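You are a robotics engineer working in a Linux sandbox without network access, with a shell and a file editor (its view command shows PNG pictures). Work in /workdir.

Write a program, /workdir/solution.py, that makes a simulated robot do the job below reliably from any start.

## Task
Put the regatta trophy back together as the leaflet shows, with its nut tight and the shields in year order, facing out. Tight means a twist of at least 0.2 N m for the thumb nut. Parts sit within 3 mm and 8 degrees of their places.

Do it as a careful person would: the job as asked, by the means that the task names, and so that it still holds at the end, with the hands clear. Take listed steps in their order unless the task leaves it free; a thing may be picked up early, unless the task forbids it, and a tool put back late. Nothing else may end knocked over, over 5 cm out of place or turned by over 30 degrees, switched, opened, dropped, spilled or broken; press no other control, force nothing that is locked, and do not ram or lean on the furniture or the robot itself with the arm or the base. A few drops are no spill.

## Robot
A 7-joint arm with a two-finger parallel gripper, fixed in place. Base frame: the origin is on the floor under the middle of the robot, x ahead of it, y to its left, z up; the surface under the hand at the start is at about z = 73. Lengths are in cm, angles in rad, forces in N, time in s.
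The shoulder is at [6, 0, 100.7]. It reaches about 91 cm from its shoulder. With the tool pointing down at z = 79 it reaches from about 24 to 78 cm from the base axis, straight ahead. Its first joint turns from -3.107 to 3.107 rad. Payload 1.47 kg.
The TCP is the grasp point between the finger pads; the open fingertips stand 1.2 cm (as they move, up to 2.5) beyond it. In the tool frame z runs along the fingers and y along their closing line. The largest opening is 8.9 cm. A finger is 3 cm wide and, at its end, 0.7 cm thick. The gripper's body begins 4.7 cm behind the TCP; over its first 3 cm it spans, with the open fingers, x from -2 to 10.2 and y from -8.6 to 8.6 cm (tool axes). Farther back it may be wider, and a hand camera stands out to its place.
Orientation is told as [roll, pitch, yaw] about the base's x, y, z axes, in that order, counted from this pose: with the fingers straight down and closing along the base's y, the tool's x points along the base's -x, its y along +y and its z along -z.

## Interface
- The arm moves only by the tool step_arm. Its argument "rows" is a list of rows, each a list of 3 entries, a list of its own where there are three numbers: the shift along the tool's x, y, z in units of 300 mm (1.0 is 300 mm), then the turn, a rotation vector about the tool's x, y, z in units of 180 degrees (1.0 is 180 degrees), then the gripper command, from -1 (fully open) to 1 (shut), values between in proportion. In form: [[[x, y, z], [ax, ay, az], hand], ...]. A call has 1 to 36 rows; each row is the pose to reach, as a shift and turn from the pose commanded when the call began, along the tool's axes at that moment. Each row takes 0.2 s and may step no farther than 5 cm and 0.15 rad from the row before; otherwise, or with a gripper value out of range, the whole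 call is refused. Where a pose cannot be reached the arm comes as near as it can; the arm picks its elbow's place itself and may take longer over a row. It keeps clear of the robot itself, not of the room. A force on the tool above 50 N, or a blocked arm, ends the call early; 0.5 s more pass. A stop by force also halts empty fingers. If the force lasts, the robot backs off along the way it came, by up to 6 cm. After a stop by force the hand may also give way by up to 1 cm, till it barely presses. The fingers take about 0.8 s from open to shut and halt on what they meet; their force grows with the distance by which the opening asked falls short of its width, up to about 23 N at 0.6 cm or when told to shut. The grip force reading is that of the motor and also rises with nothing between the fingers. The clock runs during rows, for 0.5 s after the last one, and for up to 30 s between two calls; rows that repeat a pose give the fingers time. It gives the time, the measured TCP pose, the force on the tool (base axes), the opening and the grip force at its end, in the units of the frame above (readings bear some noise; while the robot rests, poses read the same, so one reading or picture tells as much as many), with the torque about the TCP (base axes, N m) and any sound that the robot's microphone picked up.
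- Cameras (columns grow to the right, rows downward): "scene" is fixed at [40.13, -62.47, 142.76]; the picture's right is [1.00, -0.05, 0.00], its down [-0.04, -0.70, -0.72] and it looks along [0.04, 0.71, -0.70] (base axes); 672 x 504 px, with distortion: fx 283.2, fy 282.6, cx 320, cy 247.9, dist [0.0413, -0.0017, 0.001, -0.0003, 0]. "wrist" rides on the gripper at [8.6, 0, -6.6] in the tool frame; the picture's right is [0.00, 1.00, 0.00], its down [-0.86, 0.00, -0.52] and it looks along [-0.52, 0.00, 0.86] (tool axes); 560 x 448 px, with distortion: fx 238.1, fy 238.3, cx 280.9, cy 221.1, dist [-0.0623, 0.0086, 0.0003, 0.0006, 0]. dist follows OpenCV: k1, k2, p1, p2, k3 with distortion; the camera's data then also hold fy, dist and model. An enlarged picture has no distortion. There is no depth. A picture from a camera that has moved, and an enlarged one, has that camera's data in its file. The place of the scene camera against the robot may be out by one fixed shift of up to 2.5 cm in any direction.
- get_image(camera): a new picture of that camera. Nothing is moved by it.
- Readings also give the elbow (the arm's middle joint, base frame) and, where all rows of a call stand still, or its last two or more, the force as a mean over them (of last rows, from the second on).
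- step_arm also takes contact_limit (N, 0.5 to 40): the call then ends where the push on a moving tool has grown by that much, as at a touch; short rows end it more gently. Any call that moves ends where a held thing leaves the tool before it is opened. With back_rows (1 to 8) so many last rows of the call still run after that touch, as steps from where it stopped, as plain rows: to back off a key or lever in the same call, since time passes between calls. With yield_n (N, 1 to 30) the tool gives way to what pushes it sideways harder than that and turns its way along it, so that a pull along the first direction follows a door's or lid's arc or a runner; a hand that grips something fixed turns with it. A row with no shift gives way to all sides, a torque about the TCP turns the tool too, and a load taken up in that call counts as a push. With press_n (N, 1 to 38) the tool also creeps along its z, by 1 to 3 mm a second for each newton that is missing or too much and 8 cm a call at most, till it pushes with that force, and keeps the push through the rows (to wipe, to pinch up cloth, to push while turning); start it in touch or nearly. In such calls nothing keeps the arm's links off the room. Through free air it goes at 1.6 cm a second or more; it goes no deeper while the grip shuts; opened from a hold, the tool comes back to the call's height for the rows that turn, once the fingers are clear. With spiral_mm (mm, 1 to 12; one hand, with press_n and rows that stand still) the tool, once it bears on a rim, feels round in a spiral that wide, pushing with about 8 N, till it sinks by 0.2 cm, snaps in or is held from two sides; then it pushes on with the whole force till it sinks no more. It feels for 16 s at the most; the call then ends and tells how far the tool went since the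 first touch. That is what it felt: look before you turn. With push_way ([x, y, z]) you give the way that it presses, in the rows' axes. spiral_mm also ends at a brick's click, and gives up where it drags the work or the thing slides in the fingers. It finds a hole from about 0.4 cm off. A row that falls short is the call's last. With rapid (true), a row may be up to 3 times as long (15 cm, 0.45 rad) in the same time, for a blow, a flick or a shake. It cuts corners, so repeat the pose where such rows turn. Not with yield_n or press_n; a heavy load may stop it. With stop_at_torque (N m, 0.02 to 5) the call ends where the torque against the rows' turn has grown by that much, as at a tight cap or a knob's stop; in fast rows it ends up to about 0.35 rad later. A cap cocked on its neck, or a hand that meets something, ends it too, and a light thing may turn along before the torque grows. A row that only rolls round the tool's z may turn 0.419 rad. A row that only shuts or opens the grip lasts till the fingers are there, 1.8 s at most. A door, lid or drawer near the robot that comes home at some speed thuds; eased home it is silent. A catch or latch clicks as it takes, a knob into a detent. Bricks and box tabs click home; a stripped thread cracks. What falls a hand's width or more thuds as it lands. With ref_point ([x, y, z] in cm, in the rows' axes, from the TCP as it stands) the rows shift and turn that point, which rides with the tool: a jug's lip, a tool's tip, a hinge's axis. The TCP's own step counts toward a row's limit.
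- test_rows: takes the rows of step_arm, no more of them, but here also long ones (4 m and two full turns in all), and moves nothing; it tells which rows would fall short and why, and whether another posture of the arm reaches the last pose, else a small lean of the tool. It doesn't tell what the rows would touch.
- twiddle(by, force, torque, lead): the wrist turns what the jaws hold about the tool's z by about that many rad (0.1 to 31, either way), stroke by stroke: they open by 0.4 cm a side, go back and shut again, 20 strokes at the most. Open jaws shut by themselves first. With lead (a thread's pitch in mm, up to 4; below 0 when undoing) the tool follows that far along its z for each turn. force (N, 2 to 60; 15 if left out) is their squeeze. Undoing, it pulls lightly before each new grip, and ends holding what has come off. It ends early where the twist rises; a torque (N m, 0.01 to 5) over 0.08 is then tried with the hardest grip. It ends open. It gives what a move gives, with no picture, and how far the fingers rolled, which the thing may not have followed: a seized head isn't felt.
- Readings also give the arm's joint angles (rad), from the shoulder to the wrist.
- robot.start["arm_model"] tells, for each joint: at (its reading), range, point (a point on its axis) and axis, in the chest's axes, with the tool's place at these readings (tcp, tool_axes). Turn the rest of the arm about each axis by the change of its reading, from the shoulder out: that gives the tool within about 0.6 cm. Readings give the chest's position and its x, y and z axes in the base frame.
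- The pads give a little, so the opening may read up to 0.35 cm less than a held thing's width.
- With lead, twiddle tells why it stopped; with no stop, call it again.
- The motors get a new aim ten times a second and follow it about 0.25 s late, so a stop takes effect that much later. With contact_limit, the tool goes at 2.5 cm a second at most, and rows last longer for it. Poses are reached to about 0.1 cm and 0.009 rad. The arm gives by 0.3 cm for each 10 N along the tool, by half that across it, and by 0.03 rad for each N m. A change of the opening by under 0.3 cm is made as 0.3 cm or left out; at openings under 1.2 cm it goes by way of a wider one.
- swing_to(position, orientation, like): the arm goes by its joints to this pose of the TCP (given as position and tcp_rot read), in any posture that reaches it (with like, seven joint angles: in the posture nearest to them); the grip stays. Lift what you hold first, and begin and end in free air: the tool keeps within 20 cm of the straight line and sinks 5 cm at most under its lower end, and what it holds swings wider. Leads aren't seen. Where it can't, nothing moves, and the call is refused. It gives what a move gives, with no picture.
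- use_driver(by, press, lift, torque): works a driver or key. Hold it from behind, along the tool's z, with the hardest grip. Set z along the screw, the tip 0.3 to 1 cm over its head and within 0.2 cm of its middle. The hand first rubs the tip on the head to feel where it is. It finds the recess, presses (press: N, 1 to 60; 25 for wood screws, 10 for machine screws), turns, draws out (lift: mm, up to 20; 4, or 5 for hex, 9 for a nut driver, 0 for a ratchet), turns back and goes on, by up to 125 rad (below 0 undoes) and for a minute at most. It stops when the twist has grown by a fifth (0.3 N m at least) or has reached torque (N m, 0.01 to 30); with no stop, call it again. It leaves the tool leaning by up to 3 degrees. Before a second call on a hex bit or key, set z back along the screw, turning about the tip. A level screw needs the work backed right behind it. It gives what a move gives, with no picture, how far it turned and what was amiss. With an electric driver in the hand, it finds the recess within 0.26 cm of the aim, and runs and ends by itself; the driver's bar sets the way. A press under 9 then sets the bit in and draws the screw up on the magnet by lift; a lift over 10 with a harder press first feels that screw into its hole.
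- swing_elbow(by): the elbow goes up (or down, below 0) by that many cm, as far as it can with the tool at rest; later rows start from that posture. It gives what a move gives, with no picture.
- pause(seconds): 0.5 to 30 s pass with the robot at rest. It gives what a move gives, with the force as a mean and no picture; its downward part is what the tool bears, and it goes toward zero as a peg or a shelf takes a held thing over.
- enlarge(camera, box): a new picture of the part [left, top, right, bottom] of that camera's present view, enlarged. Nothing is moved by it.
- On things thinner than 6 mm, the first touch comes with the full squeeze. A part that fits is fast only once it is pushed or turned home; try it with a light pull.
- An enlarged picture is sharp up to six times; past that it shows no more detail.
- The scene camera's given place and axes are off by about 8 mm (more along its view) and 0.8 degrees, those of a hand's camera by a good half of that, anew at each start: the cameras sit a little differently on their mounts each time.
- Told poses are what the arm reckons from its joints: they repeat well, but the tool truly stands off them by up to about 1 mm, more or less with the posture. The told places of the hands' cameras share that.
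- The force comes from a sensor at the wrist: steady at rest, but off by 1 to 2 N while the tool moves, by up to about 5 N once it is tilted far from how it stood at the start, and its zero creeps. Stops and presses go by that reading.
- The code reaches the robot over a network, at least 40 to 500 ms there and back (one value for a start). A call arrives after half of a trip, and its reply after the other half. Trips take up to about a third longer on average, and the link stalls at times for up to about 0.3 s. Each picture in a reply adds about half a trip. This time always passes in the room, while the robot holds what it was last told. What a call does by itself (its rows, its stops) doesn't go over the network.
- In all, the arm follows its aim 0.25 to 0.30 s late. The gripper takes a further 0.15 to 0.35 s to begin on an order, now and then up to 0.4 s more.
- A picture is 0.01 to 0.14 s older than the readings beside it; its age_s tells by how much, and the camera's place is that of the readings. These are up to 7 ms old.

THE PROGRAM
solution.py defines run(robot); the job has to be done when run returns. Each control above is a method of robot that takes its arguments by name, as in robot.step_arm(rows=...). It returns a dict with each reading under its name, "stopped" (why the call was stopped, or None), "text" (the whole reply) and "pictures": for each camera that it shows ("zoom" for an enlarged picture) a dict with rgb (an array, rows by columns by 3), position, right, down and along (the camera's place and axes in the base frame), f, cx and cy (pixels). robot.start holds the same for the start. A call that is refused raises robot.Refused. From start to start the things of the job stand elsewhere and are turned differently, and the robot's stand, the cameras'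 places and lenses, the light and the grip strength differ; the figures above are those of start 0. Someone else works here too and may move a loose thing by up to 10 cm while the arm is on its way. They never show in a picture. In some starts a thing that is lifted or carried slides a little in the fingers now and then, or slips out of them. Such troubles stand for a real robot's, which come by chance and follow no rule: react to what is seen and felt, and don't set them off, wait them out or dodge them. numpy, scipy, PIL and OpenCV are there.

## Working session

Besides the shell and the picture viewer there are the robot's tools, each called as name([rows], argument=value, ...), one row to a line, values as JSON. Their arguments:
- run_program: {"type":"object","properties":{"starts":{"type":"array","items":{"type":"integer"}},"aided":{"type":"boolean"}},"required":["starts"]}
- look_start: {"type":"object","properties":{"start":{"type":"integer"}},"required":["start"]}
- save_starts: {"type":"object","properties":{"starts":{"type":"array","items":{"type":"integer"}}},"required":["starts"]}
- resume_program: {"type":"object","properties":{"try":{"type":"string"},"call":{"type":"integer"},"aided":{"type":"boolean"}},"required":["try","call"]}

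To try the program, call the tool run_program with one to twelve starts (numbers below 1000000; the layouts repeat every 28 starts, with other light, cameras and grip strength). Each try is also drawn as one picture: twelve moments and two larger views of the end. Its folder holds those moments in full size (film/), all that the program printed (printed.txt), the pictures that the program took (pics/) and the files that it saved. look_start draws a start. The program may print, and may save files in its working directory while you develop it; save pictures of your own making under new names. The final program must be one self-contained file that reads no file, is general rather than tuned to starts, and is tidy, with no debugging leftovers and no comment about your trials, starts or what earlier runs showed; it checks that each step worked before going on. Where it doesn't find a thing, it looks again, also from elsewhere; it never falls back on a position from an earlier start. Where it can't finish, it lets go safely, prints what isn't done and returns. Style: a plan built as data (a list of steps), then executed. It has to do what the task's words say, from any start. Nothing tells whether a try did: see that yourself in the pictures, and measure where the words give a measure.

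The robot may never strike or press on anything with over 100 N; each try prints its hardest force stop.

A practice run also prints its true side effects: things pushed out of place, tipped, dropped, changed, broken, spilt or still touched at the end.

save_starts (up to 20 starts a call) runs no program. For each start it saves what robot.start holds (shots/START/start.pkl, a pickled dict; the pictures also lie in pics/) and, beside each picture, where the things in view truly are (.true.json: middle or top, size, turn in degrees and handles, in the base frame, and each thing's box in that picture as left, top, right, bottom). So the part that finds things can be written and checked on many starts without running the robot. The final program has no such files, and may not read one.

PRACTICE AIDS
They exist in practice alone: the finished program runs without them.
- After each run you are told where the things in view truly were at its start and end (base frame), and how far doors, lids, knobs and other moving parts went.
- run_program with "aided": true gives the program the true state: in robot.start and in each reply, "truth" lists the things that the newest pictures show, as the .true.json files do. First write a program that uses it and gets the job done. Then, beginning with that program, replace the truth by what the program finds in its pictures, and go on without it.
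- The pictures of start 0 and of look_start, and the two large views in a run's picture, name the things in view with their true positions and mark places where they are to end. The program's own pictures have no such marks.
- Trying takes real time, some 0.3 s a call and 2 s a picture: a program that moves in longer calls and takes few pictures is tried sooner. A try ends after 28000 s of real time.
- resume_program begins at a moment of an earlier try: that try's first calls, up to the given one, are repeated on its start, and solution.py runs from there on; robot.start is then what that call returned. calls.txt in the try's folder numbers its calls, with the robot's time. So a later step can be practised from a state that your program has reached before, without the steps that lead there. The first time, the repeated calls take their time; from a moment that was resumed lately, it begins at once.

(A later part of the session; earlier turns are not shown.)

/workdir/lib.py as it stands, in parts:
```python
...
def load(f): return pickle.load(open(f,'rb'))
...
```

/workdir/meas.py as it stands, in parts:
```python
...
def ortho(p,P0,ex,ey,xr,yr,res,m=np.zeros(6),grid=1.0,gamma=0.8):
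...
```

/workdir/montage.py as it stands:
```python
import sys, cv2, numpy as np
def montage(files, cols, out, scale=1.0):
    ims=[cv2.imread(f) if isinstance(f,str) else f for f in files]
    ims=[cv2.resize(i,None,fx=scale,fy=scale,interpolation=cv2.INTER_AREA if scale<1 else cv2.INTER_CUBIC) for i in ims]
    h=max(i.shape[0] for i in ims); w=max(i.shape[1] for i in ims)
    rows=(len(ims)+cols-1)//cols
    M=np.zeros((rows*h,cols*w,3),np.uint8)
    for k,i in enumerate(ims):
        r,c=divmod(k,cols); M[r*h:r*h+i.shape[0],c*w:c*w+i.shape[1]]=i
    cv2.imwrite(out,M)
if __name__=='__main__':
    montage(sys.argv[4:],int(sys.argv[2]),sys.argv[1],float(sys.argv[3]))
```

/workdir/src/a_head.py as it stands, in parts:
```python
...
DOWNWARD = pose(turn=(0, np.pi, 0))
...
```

View /workdir/tmp/m.png

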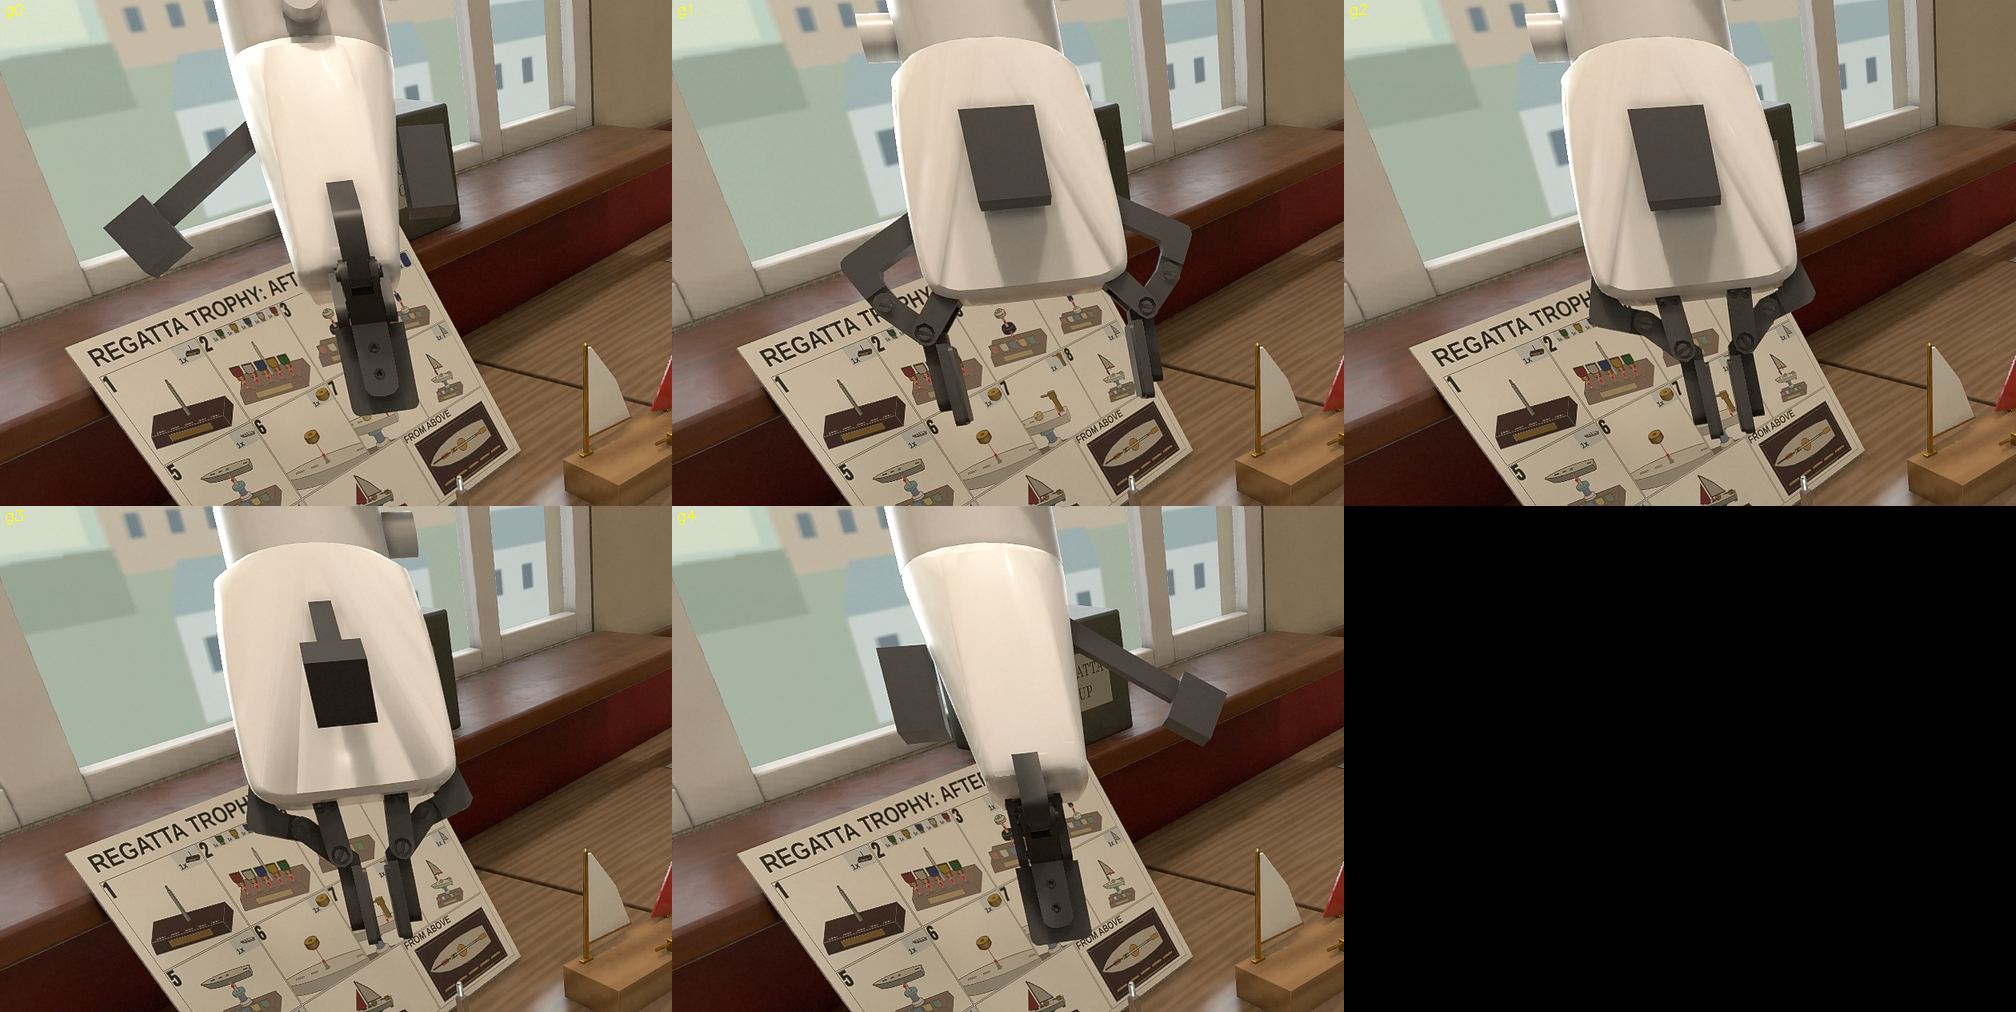

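View /workdir/tmp/m2.png

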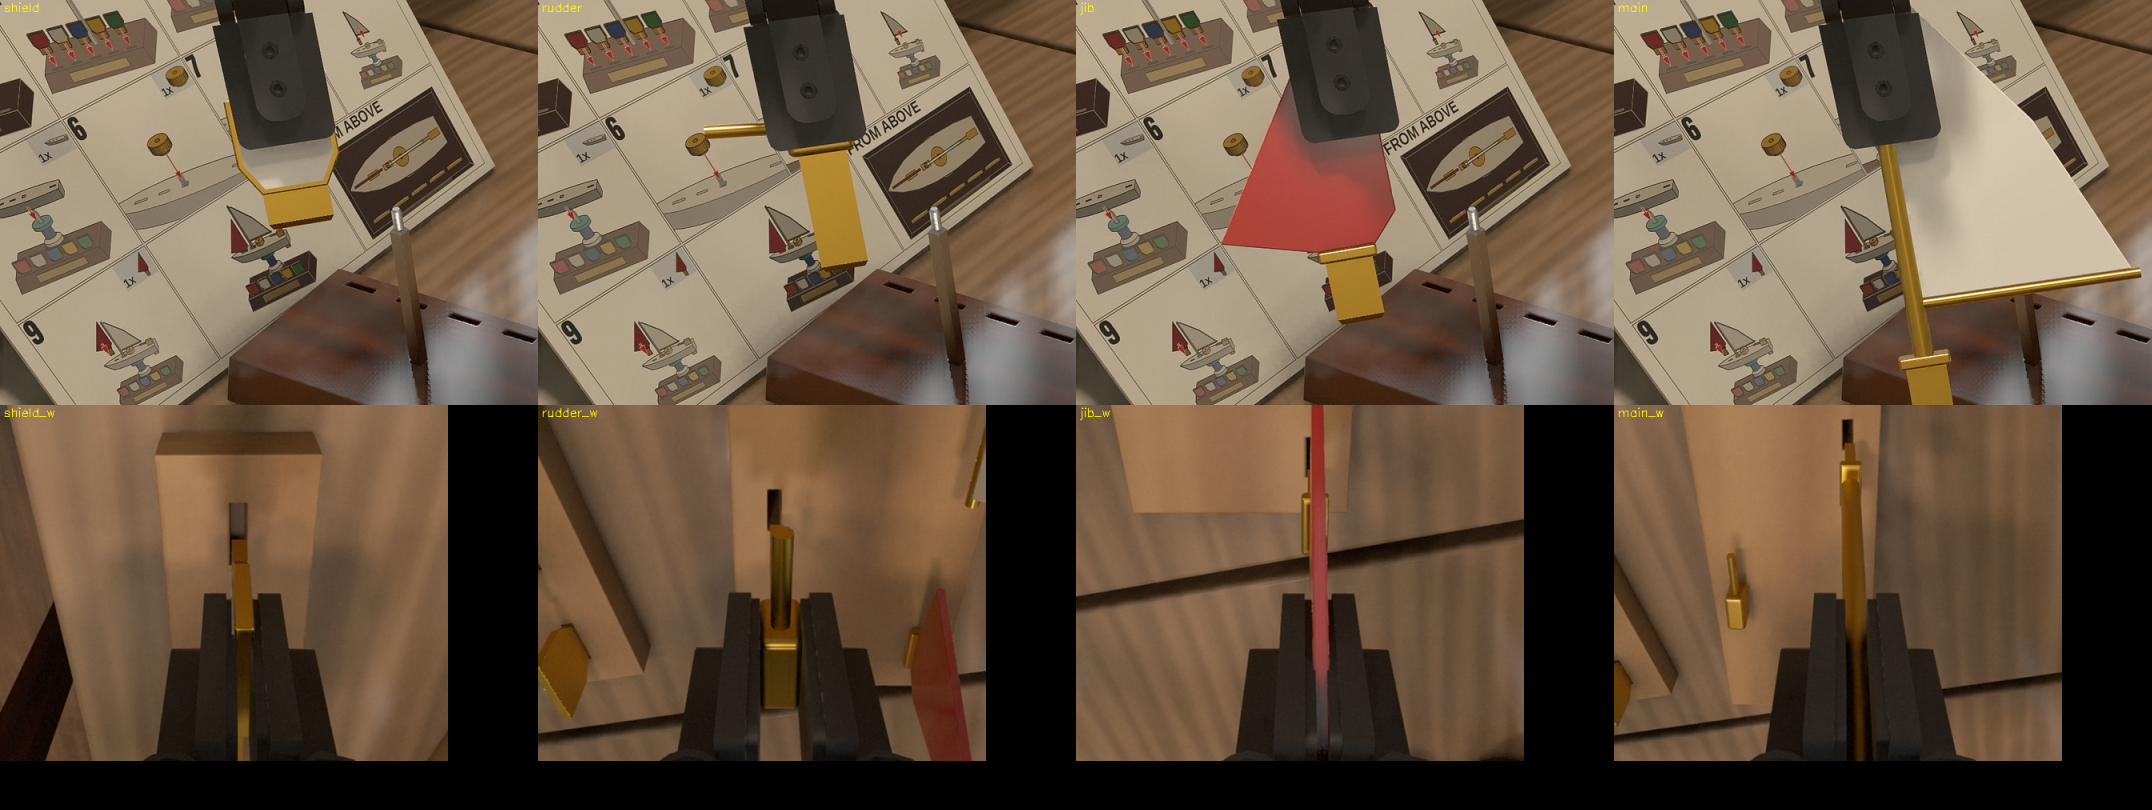

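```bash
cd /workdir; cat > t3.py <<'E'
from lib import *
import meas
def tp(d):
    T=np.eye(4); T[:3,:3]=Rotation.from_euler('xyz',d['tcp_rot']).as_matrix(); T=T@DOWNWARD; T[:3,3]=d['position']; return T
ims=[]
for n,ax in (('g0',0),('g4',0),('g1',1),('g2',1)):
    d=load(f'runs/009_start23/{n}.pkl'); p=list(d['pictures'].values())[0]; T=tp(d)
    ims.append(meas.ortho(p,T[:3,3],T[:3,ax],-T[:3,2],(-13,13),(-5,19),0.04,grid=1))
montage(ims,2,'tmp/m.png')
ims=[]
for n in ('shield','rudder','jib','main'):
    d=load(f'runs/009_start23/{n}.pkl'); p=list(d['pictures'].values())[0]; T=tp(d)
    ims.append(meas.ortho(p,T[:3,3],T[:3,0],-T[:3,2],(-5,5),(-13,2),0.02,grid=1))
montage(ims,4,'tmp/m2.png')
E
python t3.py
```

```text
(no output)
```

View /workdir/tmp/m.png

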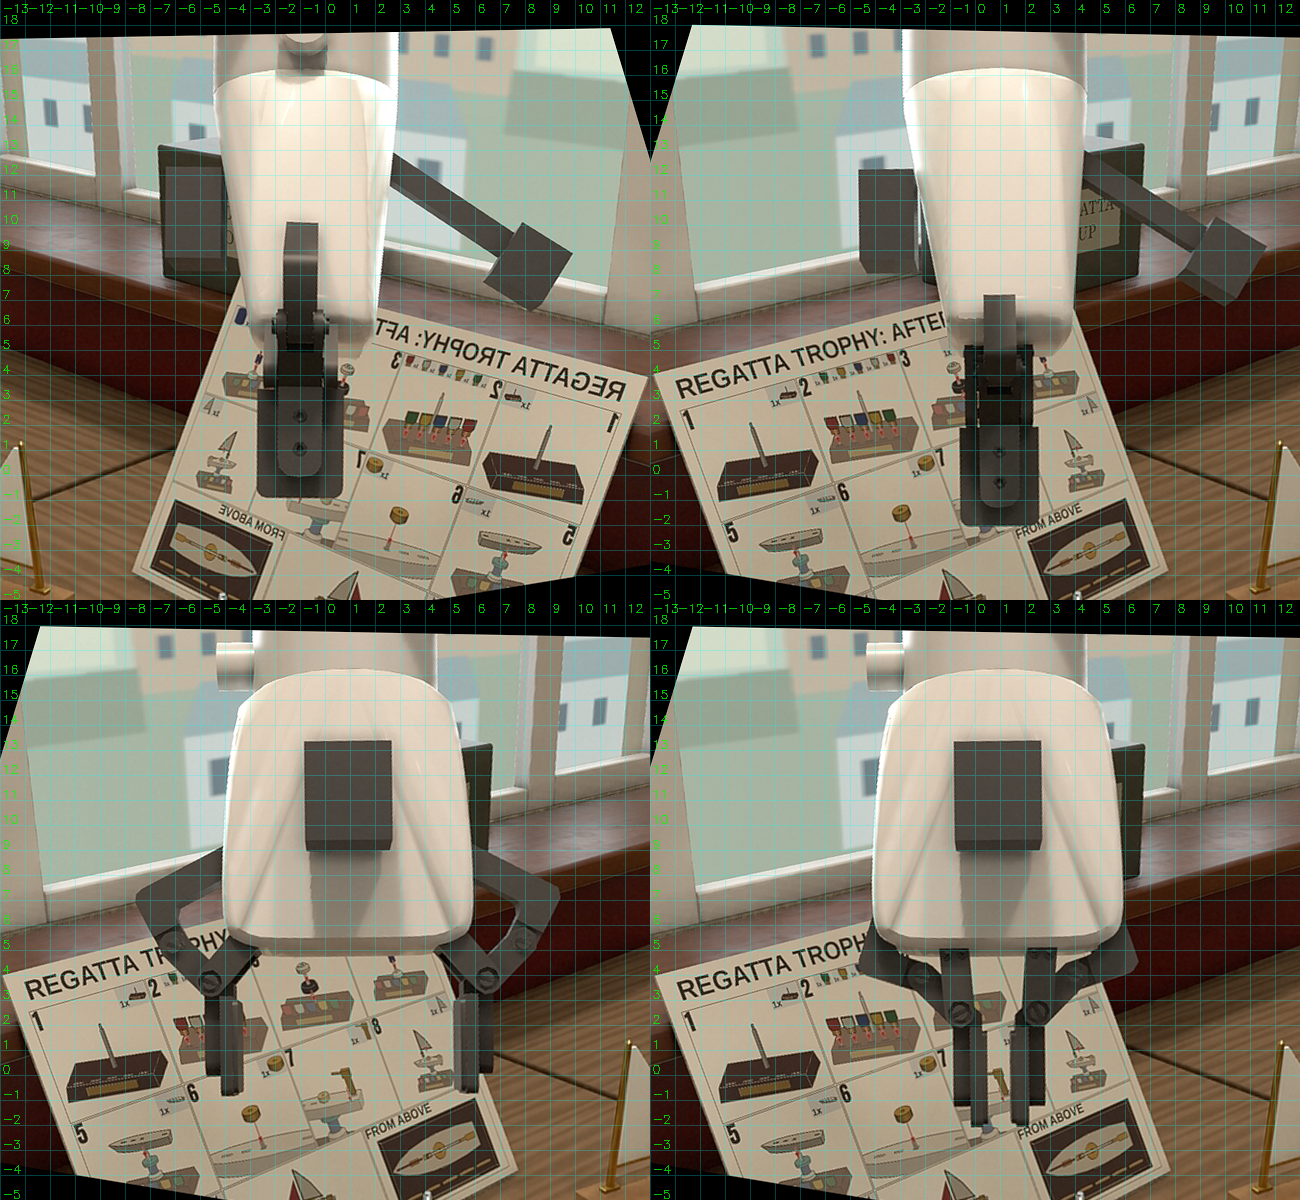

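View /workdir/tmp/m2.png

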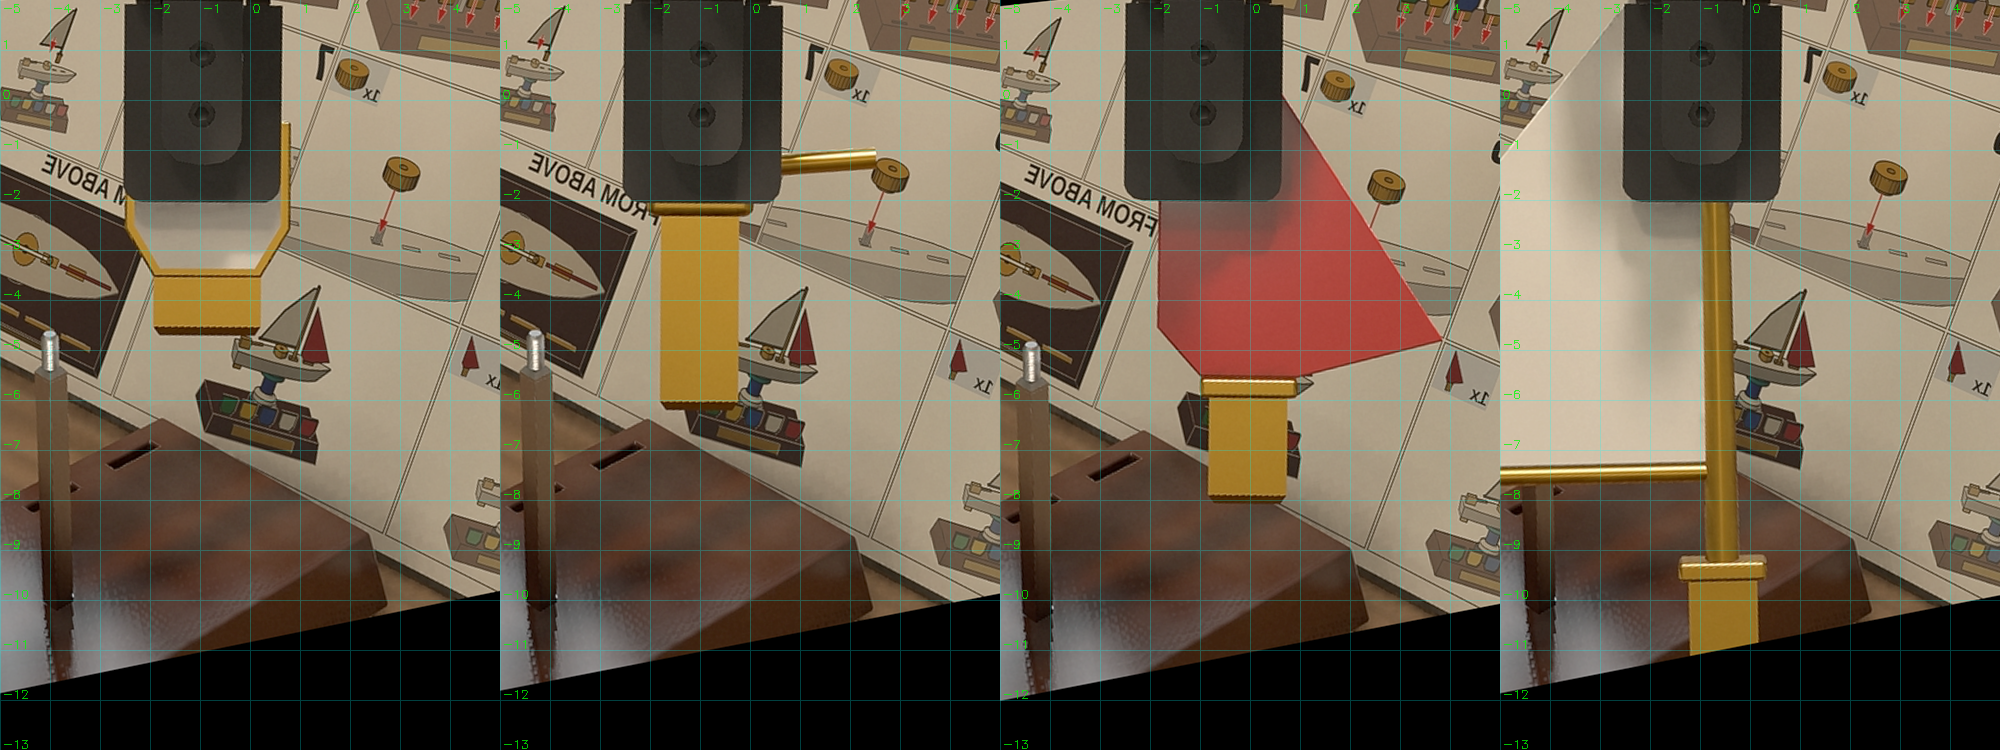

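```bash
cd /workdir; python - <<'E'
import json,glob
t=json.load(open(glob.glob('shots/23/pics/*scene*.true.json')[0]))
for x in (t if isinstance(t,list) else t.get('things',t)): print(x)
E
cat dump.py | head -30; cat runs/009_start23/calls.txt | head -20; nproc; free -g
```

```text
{'name': 'trophy plinth', 'centre': [52.6, 12.4, 80.2], 'size': [23.6, 12.6, 14.5], 'yaw': 3.0, 'tilt': 0, 'foot_top_z': [73.0, 87.5], 'box': [223, 194, 318, 263]}
{'name': 'round tier', 'centre': [49.0, 25.0, 73.9], 'size': [5.8, 5.8, 1.8], 'yaw': -9.0, 'tilt': 0, 'foot_top_z': [73.0, 74.8], 'box': [239, 257, 263, 277]}
{'name': 'bell foot', 'centre': [57.7, 44.2, 73.8], 'size': [4.6, 4.6, 1.6], 'yaw': -147.0, 'tilt': 0, 'foot_top_z': [73.0, 74.6], 'box': [151, 299, 175, 318]}
{'name': 'column', 'centre': [32.0, 44.0, 74.3], 'size': [2.6, 2.6, 2.6], 'yaw': -15.0, 'tilt': 0, 'foot_top_z': [73.0, 75.6], 'box': [247, 348, 263, 369]}
{'name': 'sea disc', 'centre': [46.0, 36.4, 73.6], 'size': [5.0, 5.0, 1.2], 'yaw': -103.0, 'tilt': 0, 'foot_top_z': [73.0, 74.2], 'box': [216, 293, 240, 313]}
{'name': 'boat hull', 'centre': [34.2, 19.9, 74.3], 'size': [20.0, 5.6, 2.6], 'yaw': -83.0, 'tilt': 0, 'foot_top_z': [73.0, 75.6], 'box': [292, 243, 335, 301]}
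{'name': 'mainsail', 'centre': [53.3, -14.9, 83.0], 'size': [9.0, 0.8, 15.9], 'yaw': -102.0, 'tilt': 2, 'foot_top_z': [74.9, 91.2], 'box': [307, 144, 326, 187]}
{'name': 'jib sail', 'centre': [51.0, -25.8, 81.3], 'size': [5.9, 0.8, 12.2], 'yaw': -102.0, 'tilt': 0, 'foot_top_z': [75.2, 87.4], 'box': [333, 139, 345, 170]}
{'name': 'rudder', 'centre': [46.5, -18.0, 76.2], 'size': [4.7, 1.0, 5.6], 'yaw': -102.0, 'tilt': 0, 'foot_top_z': [73.4, 79.0], 'box': [335, 176, 345, 182]}
{'name': 'year shield', 'centre': [35.1, -20.2, 76.0], 'size': [3.4, 0.4, 4.4], 'yaw': -90.0, 'tilt': 0, 'foot_top_z': [73.8, 78.2], 'box': [371, 184, 377, 197]}
{'name': 'year shield', 'centre': [35.1, -3.4, 76.0], 'size': [3.4, 0.4, 4.4], 'yaw': -90.0, 'tilt': 0, 'foot_top_z': [73.8, 78.2], 'box': [348, 209, 355, 224]}
{'name': 'year shield', 'centre': [35.1, -25.8, 76.0], 'size': [3.4, 0.4, 4.4], 'yaw': -90.0, 'tilt': 0, 'foot_top_z': [73.8, 78.2], 'box': [378, 177, 383, 189]}
{'name': 'year shield', 'centre': [35.1, -14.6, 76.0], 'size': [3.4, 0.4, 4.4], 'yaw': -90.0, 'tilt': 0, 'foot_top_z': [73.8, 78.2], 'box': [365, 191, 370, 205]}
{'name': 'year shield', 'centre': [35.1, -9.0, 76.0], 'size': [3.4, 0.4, 4.4], 'yaw': -90.0, 'tilt': 0, 'foot_top_z': [73.8, 78.2], 'box': [356, 200, 363, 214]}
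{'name': 'thumb nut', 'centre': [56.6, 28.1, 73.7], 'size': [2.7, 2.7, 1.4], 'yaw': 156.0, 'tilt': 0, 'foot_top_z': [73.0, 74.4], 'box': [213, 258, 226, 269]}
{'name': 'sail block', 'centre': [49.5, -18.4, 75.2], 'size': [21.0, 9.0, 4.4], 'yaw': -102.0, 'tilt': 0, 'foot_top_z': [73.0, 77.4], 'box': [301, 166, 361, 209]}
import pickle, json, sys
for s in range(32):
    d=pickle.load(open(f'shots/{s}/start.pkl','rb'))
    t={}
    for c in ('scene','wrist'):
        for i,th in enumerate(json.load(open(f'shots/{s}/pics/000_{c}.true.json'))['things']):
            t[(th['name'],tuple(th['centre']))]=th
    print('==',s,d['position'],d['tcp_rot'],d['chest position'],'cam',d['pictures']['scene']['position'],d['pictures']['scene']['f'],d['pictures']['scene']['rgb'].shape,d['pictures']['wrist']['f'],d['pictures']['wrist']['rgb'].shape)
    print('   '+'; '.join(f"{k[0]} {k[1][0]},{k[1][1]},{k[1][2]} y{v.get('yaw')}" for k,v in t.items() if k[0]!='year shield'))
1 1.0 s step_arm
2 5.0 s swing_to
3 6.2 s step_arm
4 8.4 s step_arm
5 8.5 s enlarge
6 11.1 s swing_to
7 12.3 s step_arm
8 14.5 s step_arm
9 14.5 s enlarge
10 15.8 s swing_to
11 17.0 s step_arm
12 19.2 s step_arm
13 19.2 s enlarge
14 23.6 s swing_to
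15 24.8 s step_arm
16 27.1 s step_arm
17 27.1 s enlarge
18 33.2 s swing_to
19 34.4 s step_arm
20 36.6 s step_arm
2
               total        used        free      shared  buff/cache   available
Mem:               3           0           3           0           0           3
Swap:              0           0           0
```

```bash
cd /workdir; python - <<'E'
import pickle, numpy as np
d=pickle.load(open('shots/0/start.pkl','rb'))
print(d['arm_model']); print({k:v for k,v in d['pictures']['wrist'].items() if k!='rgb'})
d=pickle.load(open('runs/009_start23/shield_w.pkl','rb'))
print({k:v for k,v in d['pictures']['zoom'].items() if k!='rgb'}, d['pictures']['zoom']['rgb'].shape, d['position'], d['tcp_rot'])
print(d['truth'])
E
ls runs/009_start23/pics | head; cat runs/009_start23/pics/*.json | head -c 1200; df -h /workdir | tail -1; ls runs/007_start24 | tr '\n' ' '
```

```text
{'at': [1.09135, -0.23108, -0.00977, 2.06438, -0.00105, 1.309, -2.05914], 'range': [[-3.05433, 3.05433], [-2.02458, 2.05949], [-3.05433, 3.05433], [-0.05236, 3.15905], [-3.05433, 3.05433], [-1.65806, 3.10669], [-3.05433, 3.05433]], 'point': [[6.0, 0.0, 0.0], [6.0, 0.0, 0.0], [2.9, -5.95, 28.52], [5.31, -1.44, 29.72], [21.79, 29.53, 28.32], [21.79, 29.53, 28.32], [25.34, 36.24, 18.61]], 'axis': [[0.0, 0.0, 1.0], [-0.8872, 0.4613, 0.0], [-0.1057, -0.2032, 0.9734], [-0.8828, 0.4698, 0.0022], [0.4532, 0.8528, -0.2596], [-0.8829, 0.4695, 0.0013], [-0.0015, -0.0001, -1.0]], 'slides': [False, False, False, False, False, False, False], 'tcp': [25.32, 36.24, 3.63], 'tool_axes': [[-1.0, 0.0004, 0.0015], [0.0004, 1.0, -0.0001], [-0.0015, -0.0001, -1.0]]}
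{'position': array([ 16.75,  36.3 , 111.14]), 'right': array([ 4.e-04,  1.e+00, -1.e-03]), 'down': array([8.563e-01, 3.000e-04, 5.164e-01]), 'along': array([ 0.5164, -0.0011, -0.8563]), 'f': 238.1, 'cx': 280.9, 'cy': 221.1, 'fy': 238.3, 'dist': array([-0.0623,  0.0086,  0.0003,  0.0006,  0.    ]), 'model': 'radial', 'age_s': 0.025}
{'position': array([35.13,  5.34, 88.87]), 'right': array([ 1.    , -0.0032, -0.0038]), 'down': array([-8.000e-04, -8.529e-01,  5.221e-01]), 'along': array([-0.0048, -0.5221, -0.8529]), 'f': 613.8, 'cx': 282.5, 'cy': 159.2, 'age_s': 0.041} (445, 560, 3) [35.09, -3.42, 82.12] [-0.004, -0.005, -1.574]
[{'name': 'trophy plinth', 'centre': [52.6, 12.4, 80.2], 'size': [23.6, 12.6, 14.5], 'yaw': 3.0, 'tilt': 0, 'foot_top_z': [73.0, 87.5]}, {'name': 'round tier', 'centre': [49.0, 25.0, 73.9], 'size': [5.8, 5.8, 1.8], 'yaw': -9.0, 'tilt': 0, 'foot_top_z': [73.0, 74.8]}, {'name': 'bell foot', 'centre': [57.7, 44.2, 73.8], 'size': [4.6, 4.6, 1.6], 'yaw': -147.0, 'tilt': 0, 'foot_top_z': [73.0, 74.6]}, {'name': 'column', 'centre': [32.0, 44.0, 74.3], 'size': [2.6, 2.6, 2.6], 'yaw': -15.0, 'tilt': 0, 'foot_top_z': [73.0, 75.6]}, {'name': 'sea disc', 'centre': [46.0, 36.4, 73.6], 'size': [5.0, 5.0, 1.2], 'yaw': -103.0, 'tilt': 0, 'foot_top_z': [73.0, 74.2]}, {'name': 'boat hull', 'centre': [34.2, 19.9, 74.3], 'size': [20.0, 5.6, 2.6], 'yaw': -83.0, 'tilt': 0, 'foot_top_z': [73.0, 75.6]}, {'name': 'mainsail', 'centre': [53.3, -14.9, 83.0], 'size': [9.0, 0.8, 15.9], 'yaw': -102.0, 'tilt': 2, 'foot_top_z': [74.9, 91.2]}, {'name': 'jib sail', 'centre': [51.0, -25.8, 81.3], 'size': [5.9, 0.8, 12.2], 'yaw': -102.0, 'tilt': 0, 'foot_top_z': [75.2, 87.4]}, {'name': 'rudder', 'centre': [46.5, -18.0, 76.2], 'size': [4.7, 1.0, 5.6], 'yaw': -102.0, 'tilt': 0, 'foot_top_z':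 [73.4, 79.0]}, {'name': 'year shield', 'centre': [35.1, -20.2, 76.0], 'size': [3.4, 0.4, 4.4], 'yaw': -90.0, 'tilt': 0, 'foot_top_z': [73.8, 78.2]}, {'name': 'year shield', 'centre': [35.1, -3.3, 79.1], 'size': [3.4, 0.4, 4.4], 'yaw': -90.0, 'tilt': 0, 'foot_top_z': [76.9, 81.3]}, {'name': 'year shield', 'centre': [35.1, -25.8, 76.0], 'size': [3.4, 0.4, 4.4], 'yaw': -90.0, 'tilt': 0, 'foot_top_z': [73.8, 78.2]}, {'name': 'year shield', 'centre': [35.1, -14.6, 76.0], 'size': [3.4, 0.4, 4.4], 'yaw': -90.0, 'tilt': 0, 'foot_top_z': [73.8, 78.2]}, {'name': 'year shield', 'centre': [35.1, -9.0, 76.0], 'size': [3.4, 0.4, 4.4], 'yaw': -90.0, 'tilt': 0, 'foot_top_z': [73.8, 78.2]}, {'name': 'thumb nut', 'centre': [56.6, 28.1, 73.7], 'size': [2.7, 2.7, 1.4], 'yaw': 156.0, 'tilt': 0, 'foot_top_z': [73.0, 74.4]}, {'name': 'shield strip', 'centre': [35.1, -14.6, 74.0], 'size': [28.0, 5.0, 2.0], 'yaw': -90.0, 'tilt': 0, 'foot_top_z': [73.0, 75.0]}]
000_scene.json
000_scene.png
000_wrist.json
000_wrist.png
006_zoom.json
006_zoom.png
011_zoom.json
011_zoom.png
016_zoom.json
016_zoom.png
{"position": [6.36, 62.65, 126.95], "right": [-0.8657, -0.5005, 0.0], "down": [-0.3221, 0.5572, -0.7653], "along": [0.3831, -0.6626, -0.6436], "f": 307.6, "cx": 320.0, "cy": 247.9, "fy": 307.0, "dist": [0.0413, -0.0017, 0.001, -0.0003, 0], "model": "radial", "age_s": 0.103}{"position": [33.98, -17.89, 107.22], "right": [-0.001, 1.0, -0.0009], "down": [0.8557, 0.0014, 0.5175], "along": [0.5175, -0.0003, -0.8557], "f": 238.1, "cx": 280.9, "cy": 221.1, "fy": 238.3, "dist": [-0.0623, 0.0086, 0.0003, 0.0006, 0], "model": "radial", "age_s": 0.045}{"position": [6.36, 62.65, 126.95], "right": [-0.8657, -0.5005, 0.0], "down": [-0.3221, 0.5572, -0.7653], "along": [0.3831, -0.6626, -0.6436], "f": 833.7, "cx": 614.8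, "cy": 622.4, "age_s": 0.089}{"position": [6.36, 62.65, 126.95], "right": [-0.8657, -0.5005, 0.0], "down": [-0.3221, 0.5572, -0.7653], "along": [0.3831, -0.6626, -0.6436], "f": 833.7, "cx": 614.8, "cy": 622.4, "age_s": 0.063}{"position": [6.36, 62.65, 126.95], "right": [-0.8657, -0.5005, 0.0], "down": [-0.3221, 0.5572, -0.7653], "along": [0.3831, -0.6626, -0.6436], "f": 833.7, "cx": 614.8, "cy": 622.4, "age_s": 0.071}{"position": [6.36, 62.65, 126.95], "right": [-0.8657, -0.5005, 0/dev/vda        252G  1.8G   80G   3% /
calls.txt film film.png g0.pkl g1.pkl g2.pkl g3.pkl g4.pkl g5.pkl gw0.pkl gw1.pkl gw2.pkl gw3.pkl gw4.pkl gw5.pkl p0.pkl p1.pkl p2.pkl p3.pkl p4.pkl p5.pkl p6.pkl p7.pkl p8.pkl pics printed.txt r0.pkl r1.pkl r2.pkl r3.pkl r4.pkl r5.pkl r6.pkl r7.pkl r8.pkl s0.pkl s1.pkl s2.pkl s3.pkl s4.pkl s5.pkl s6.pkl s7.pkl s8.pkl solution.py 
```

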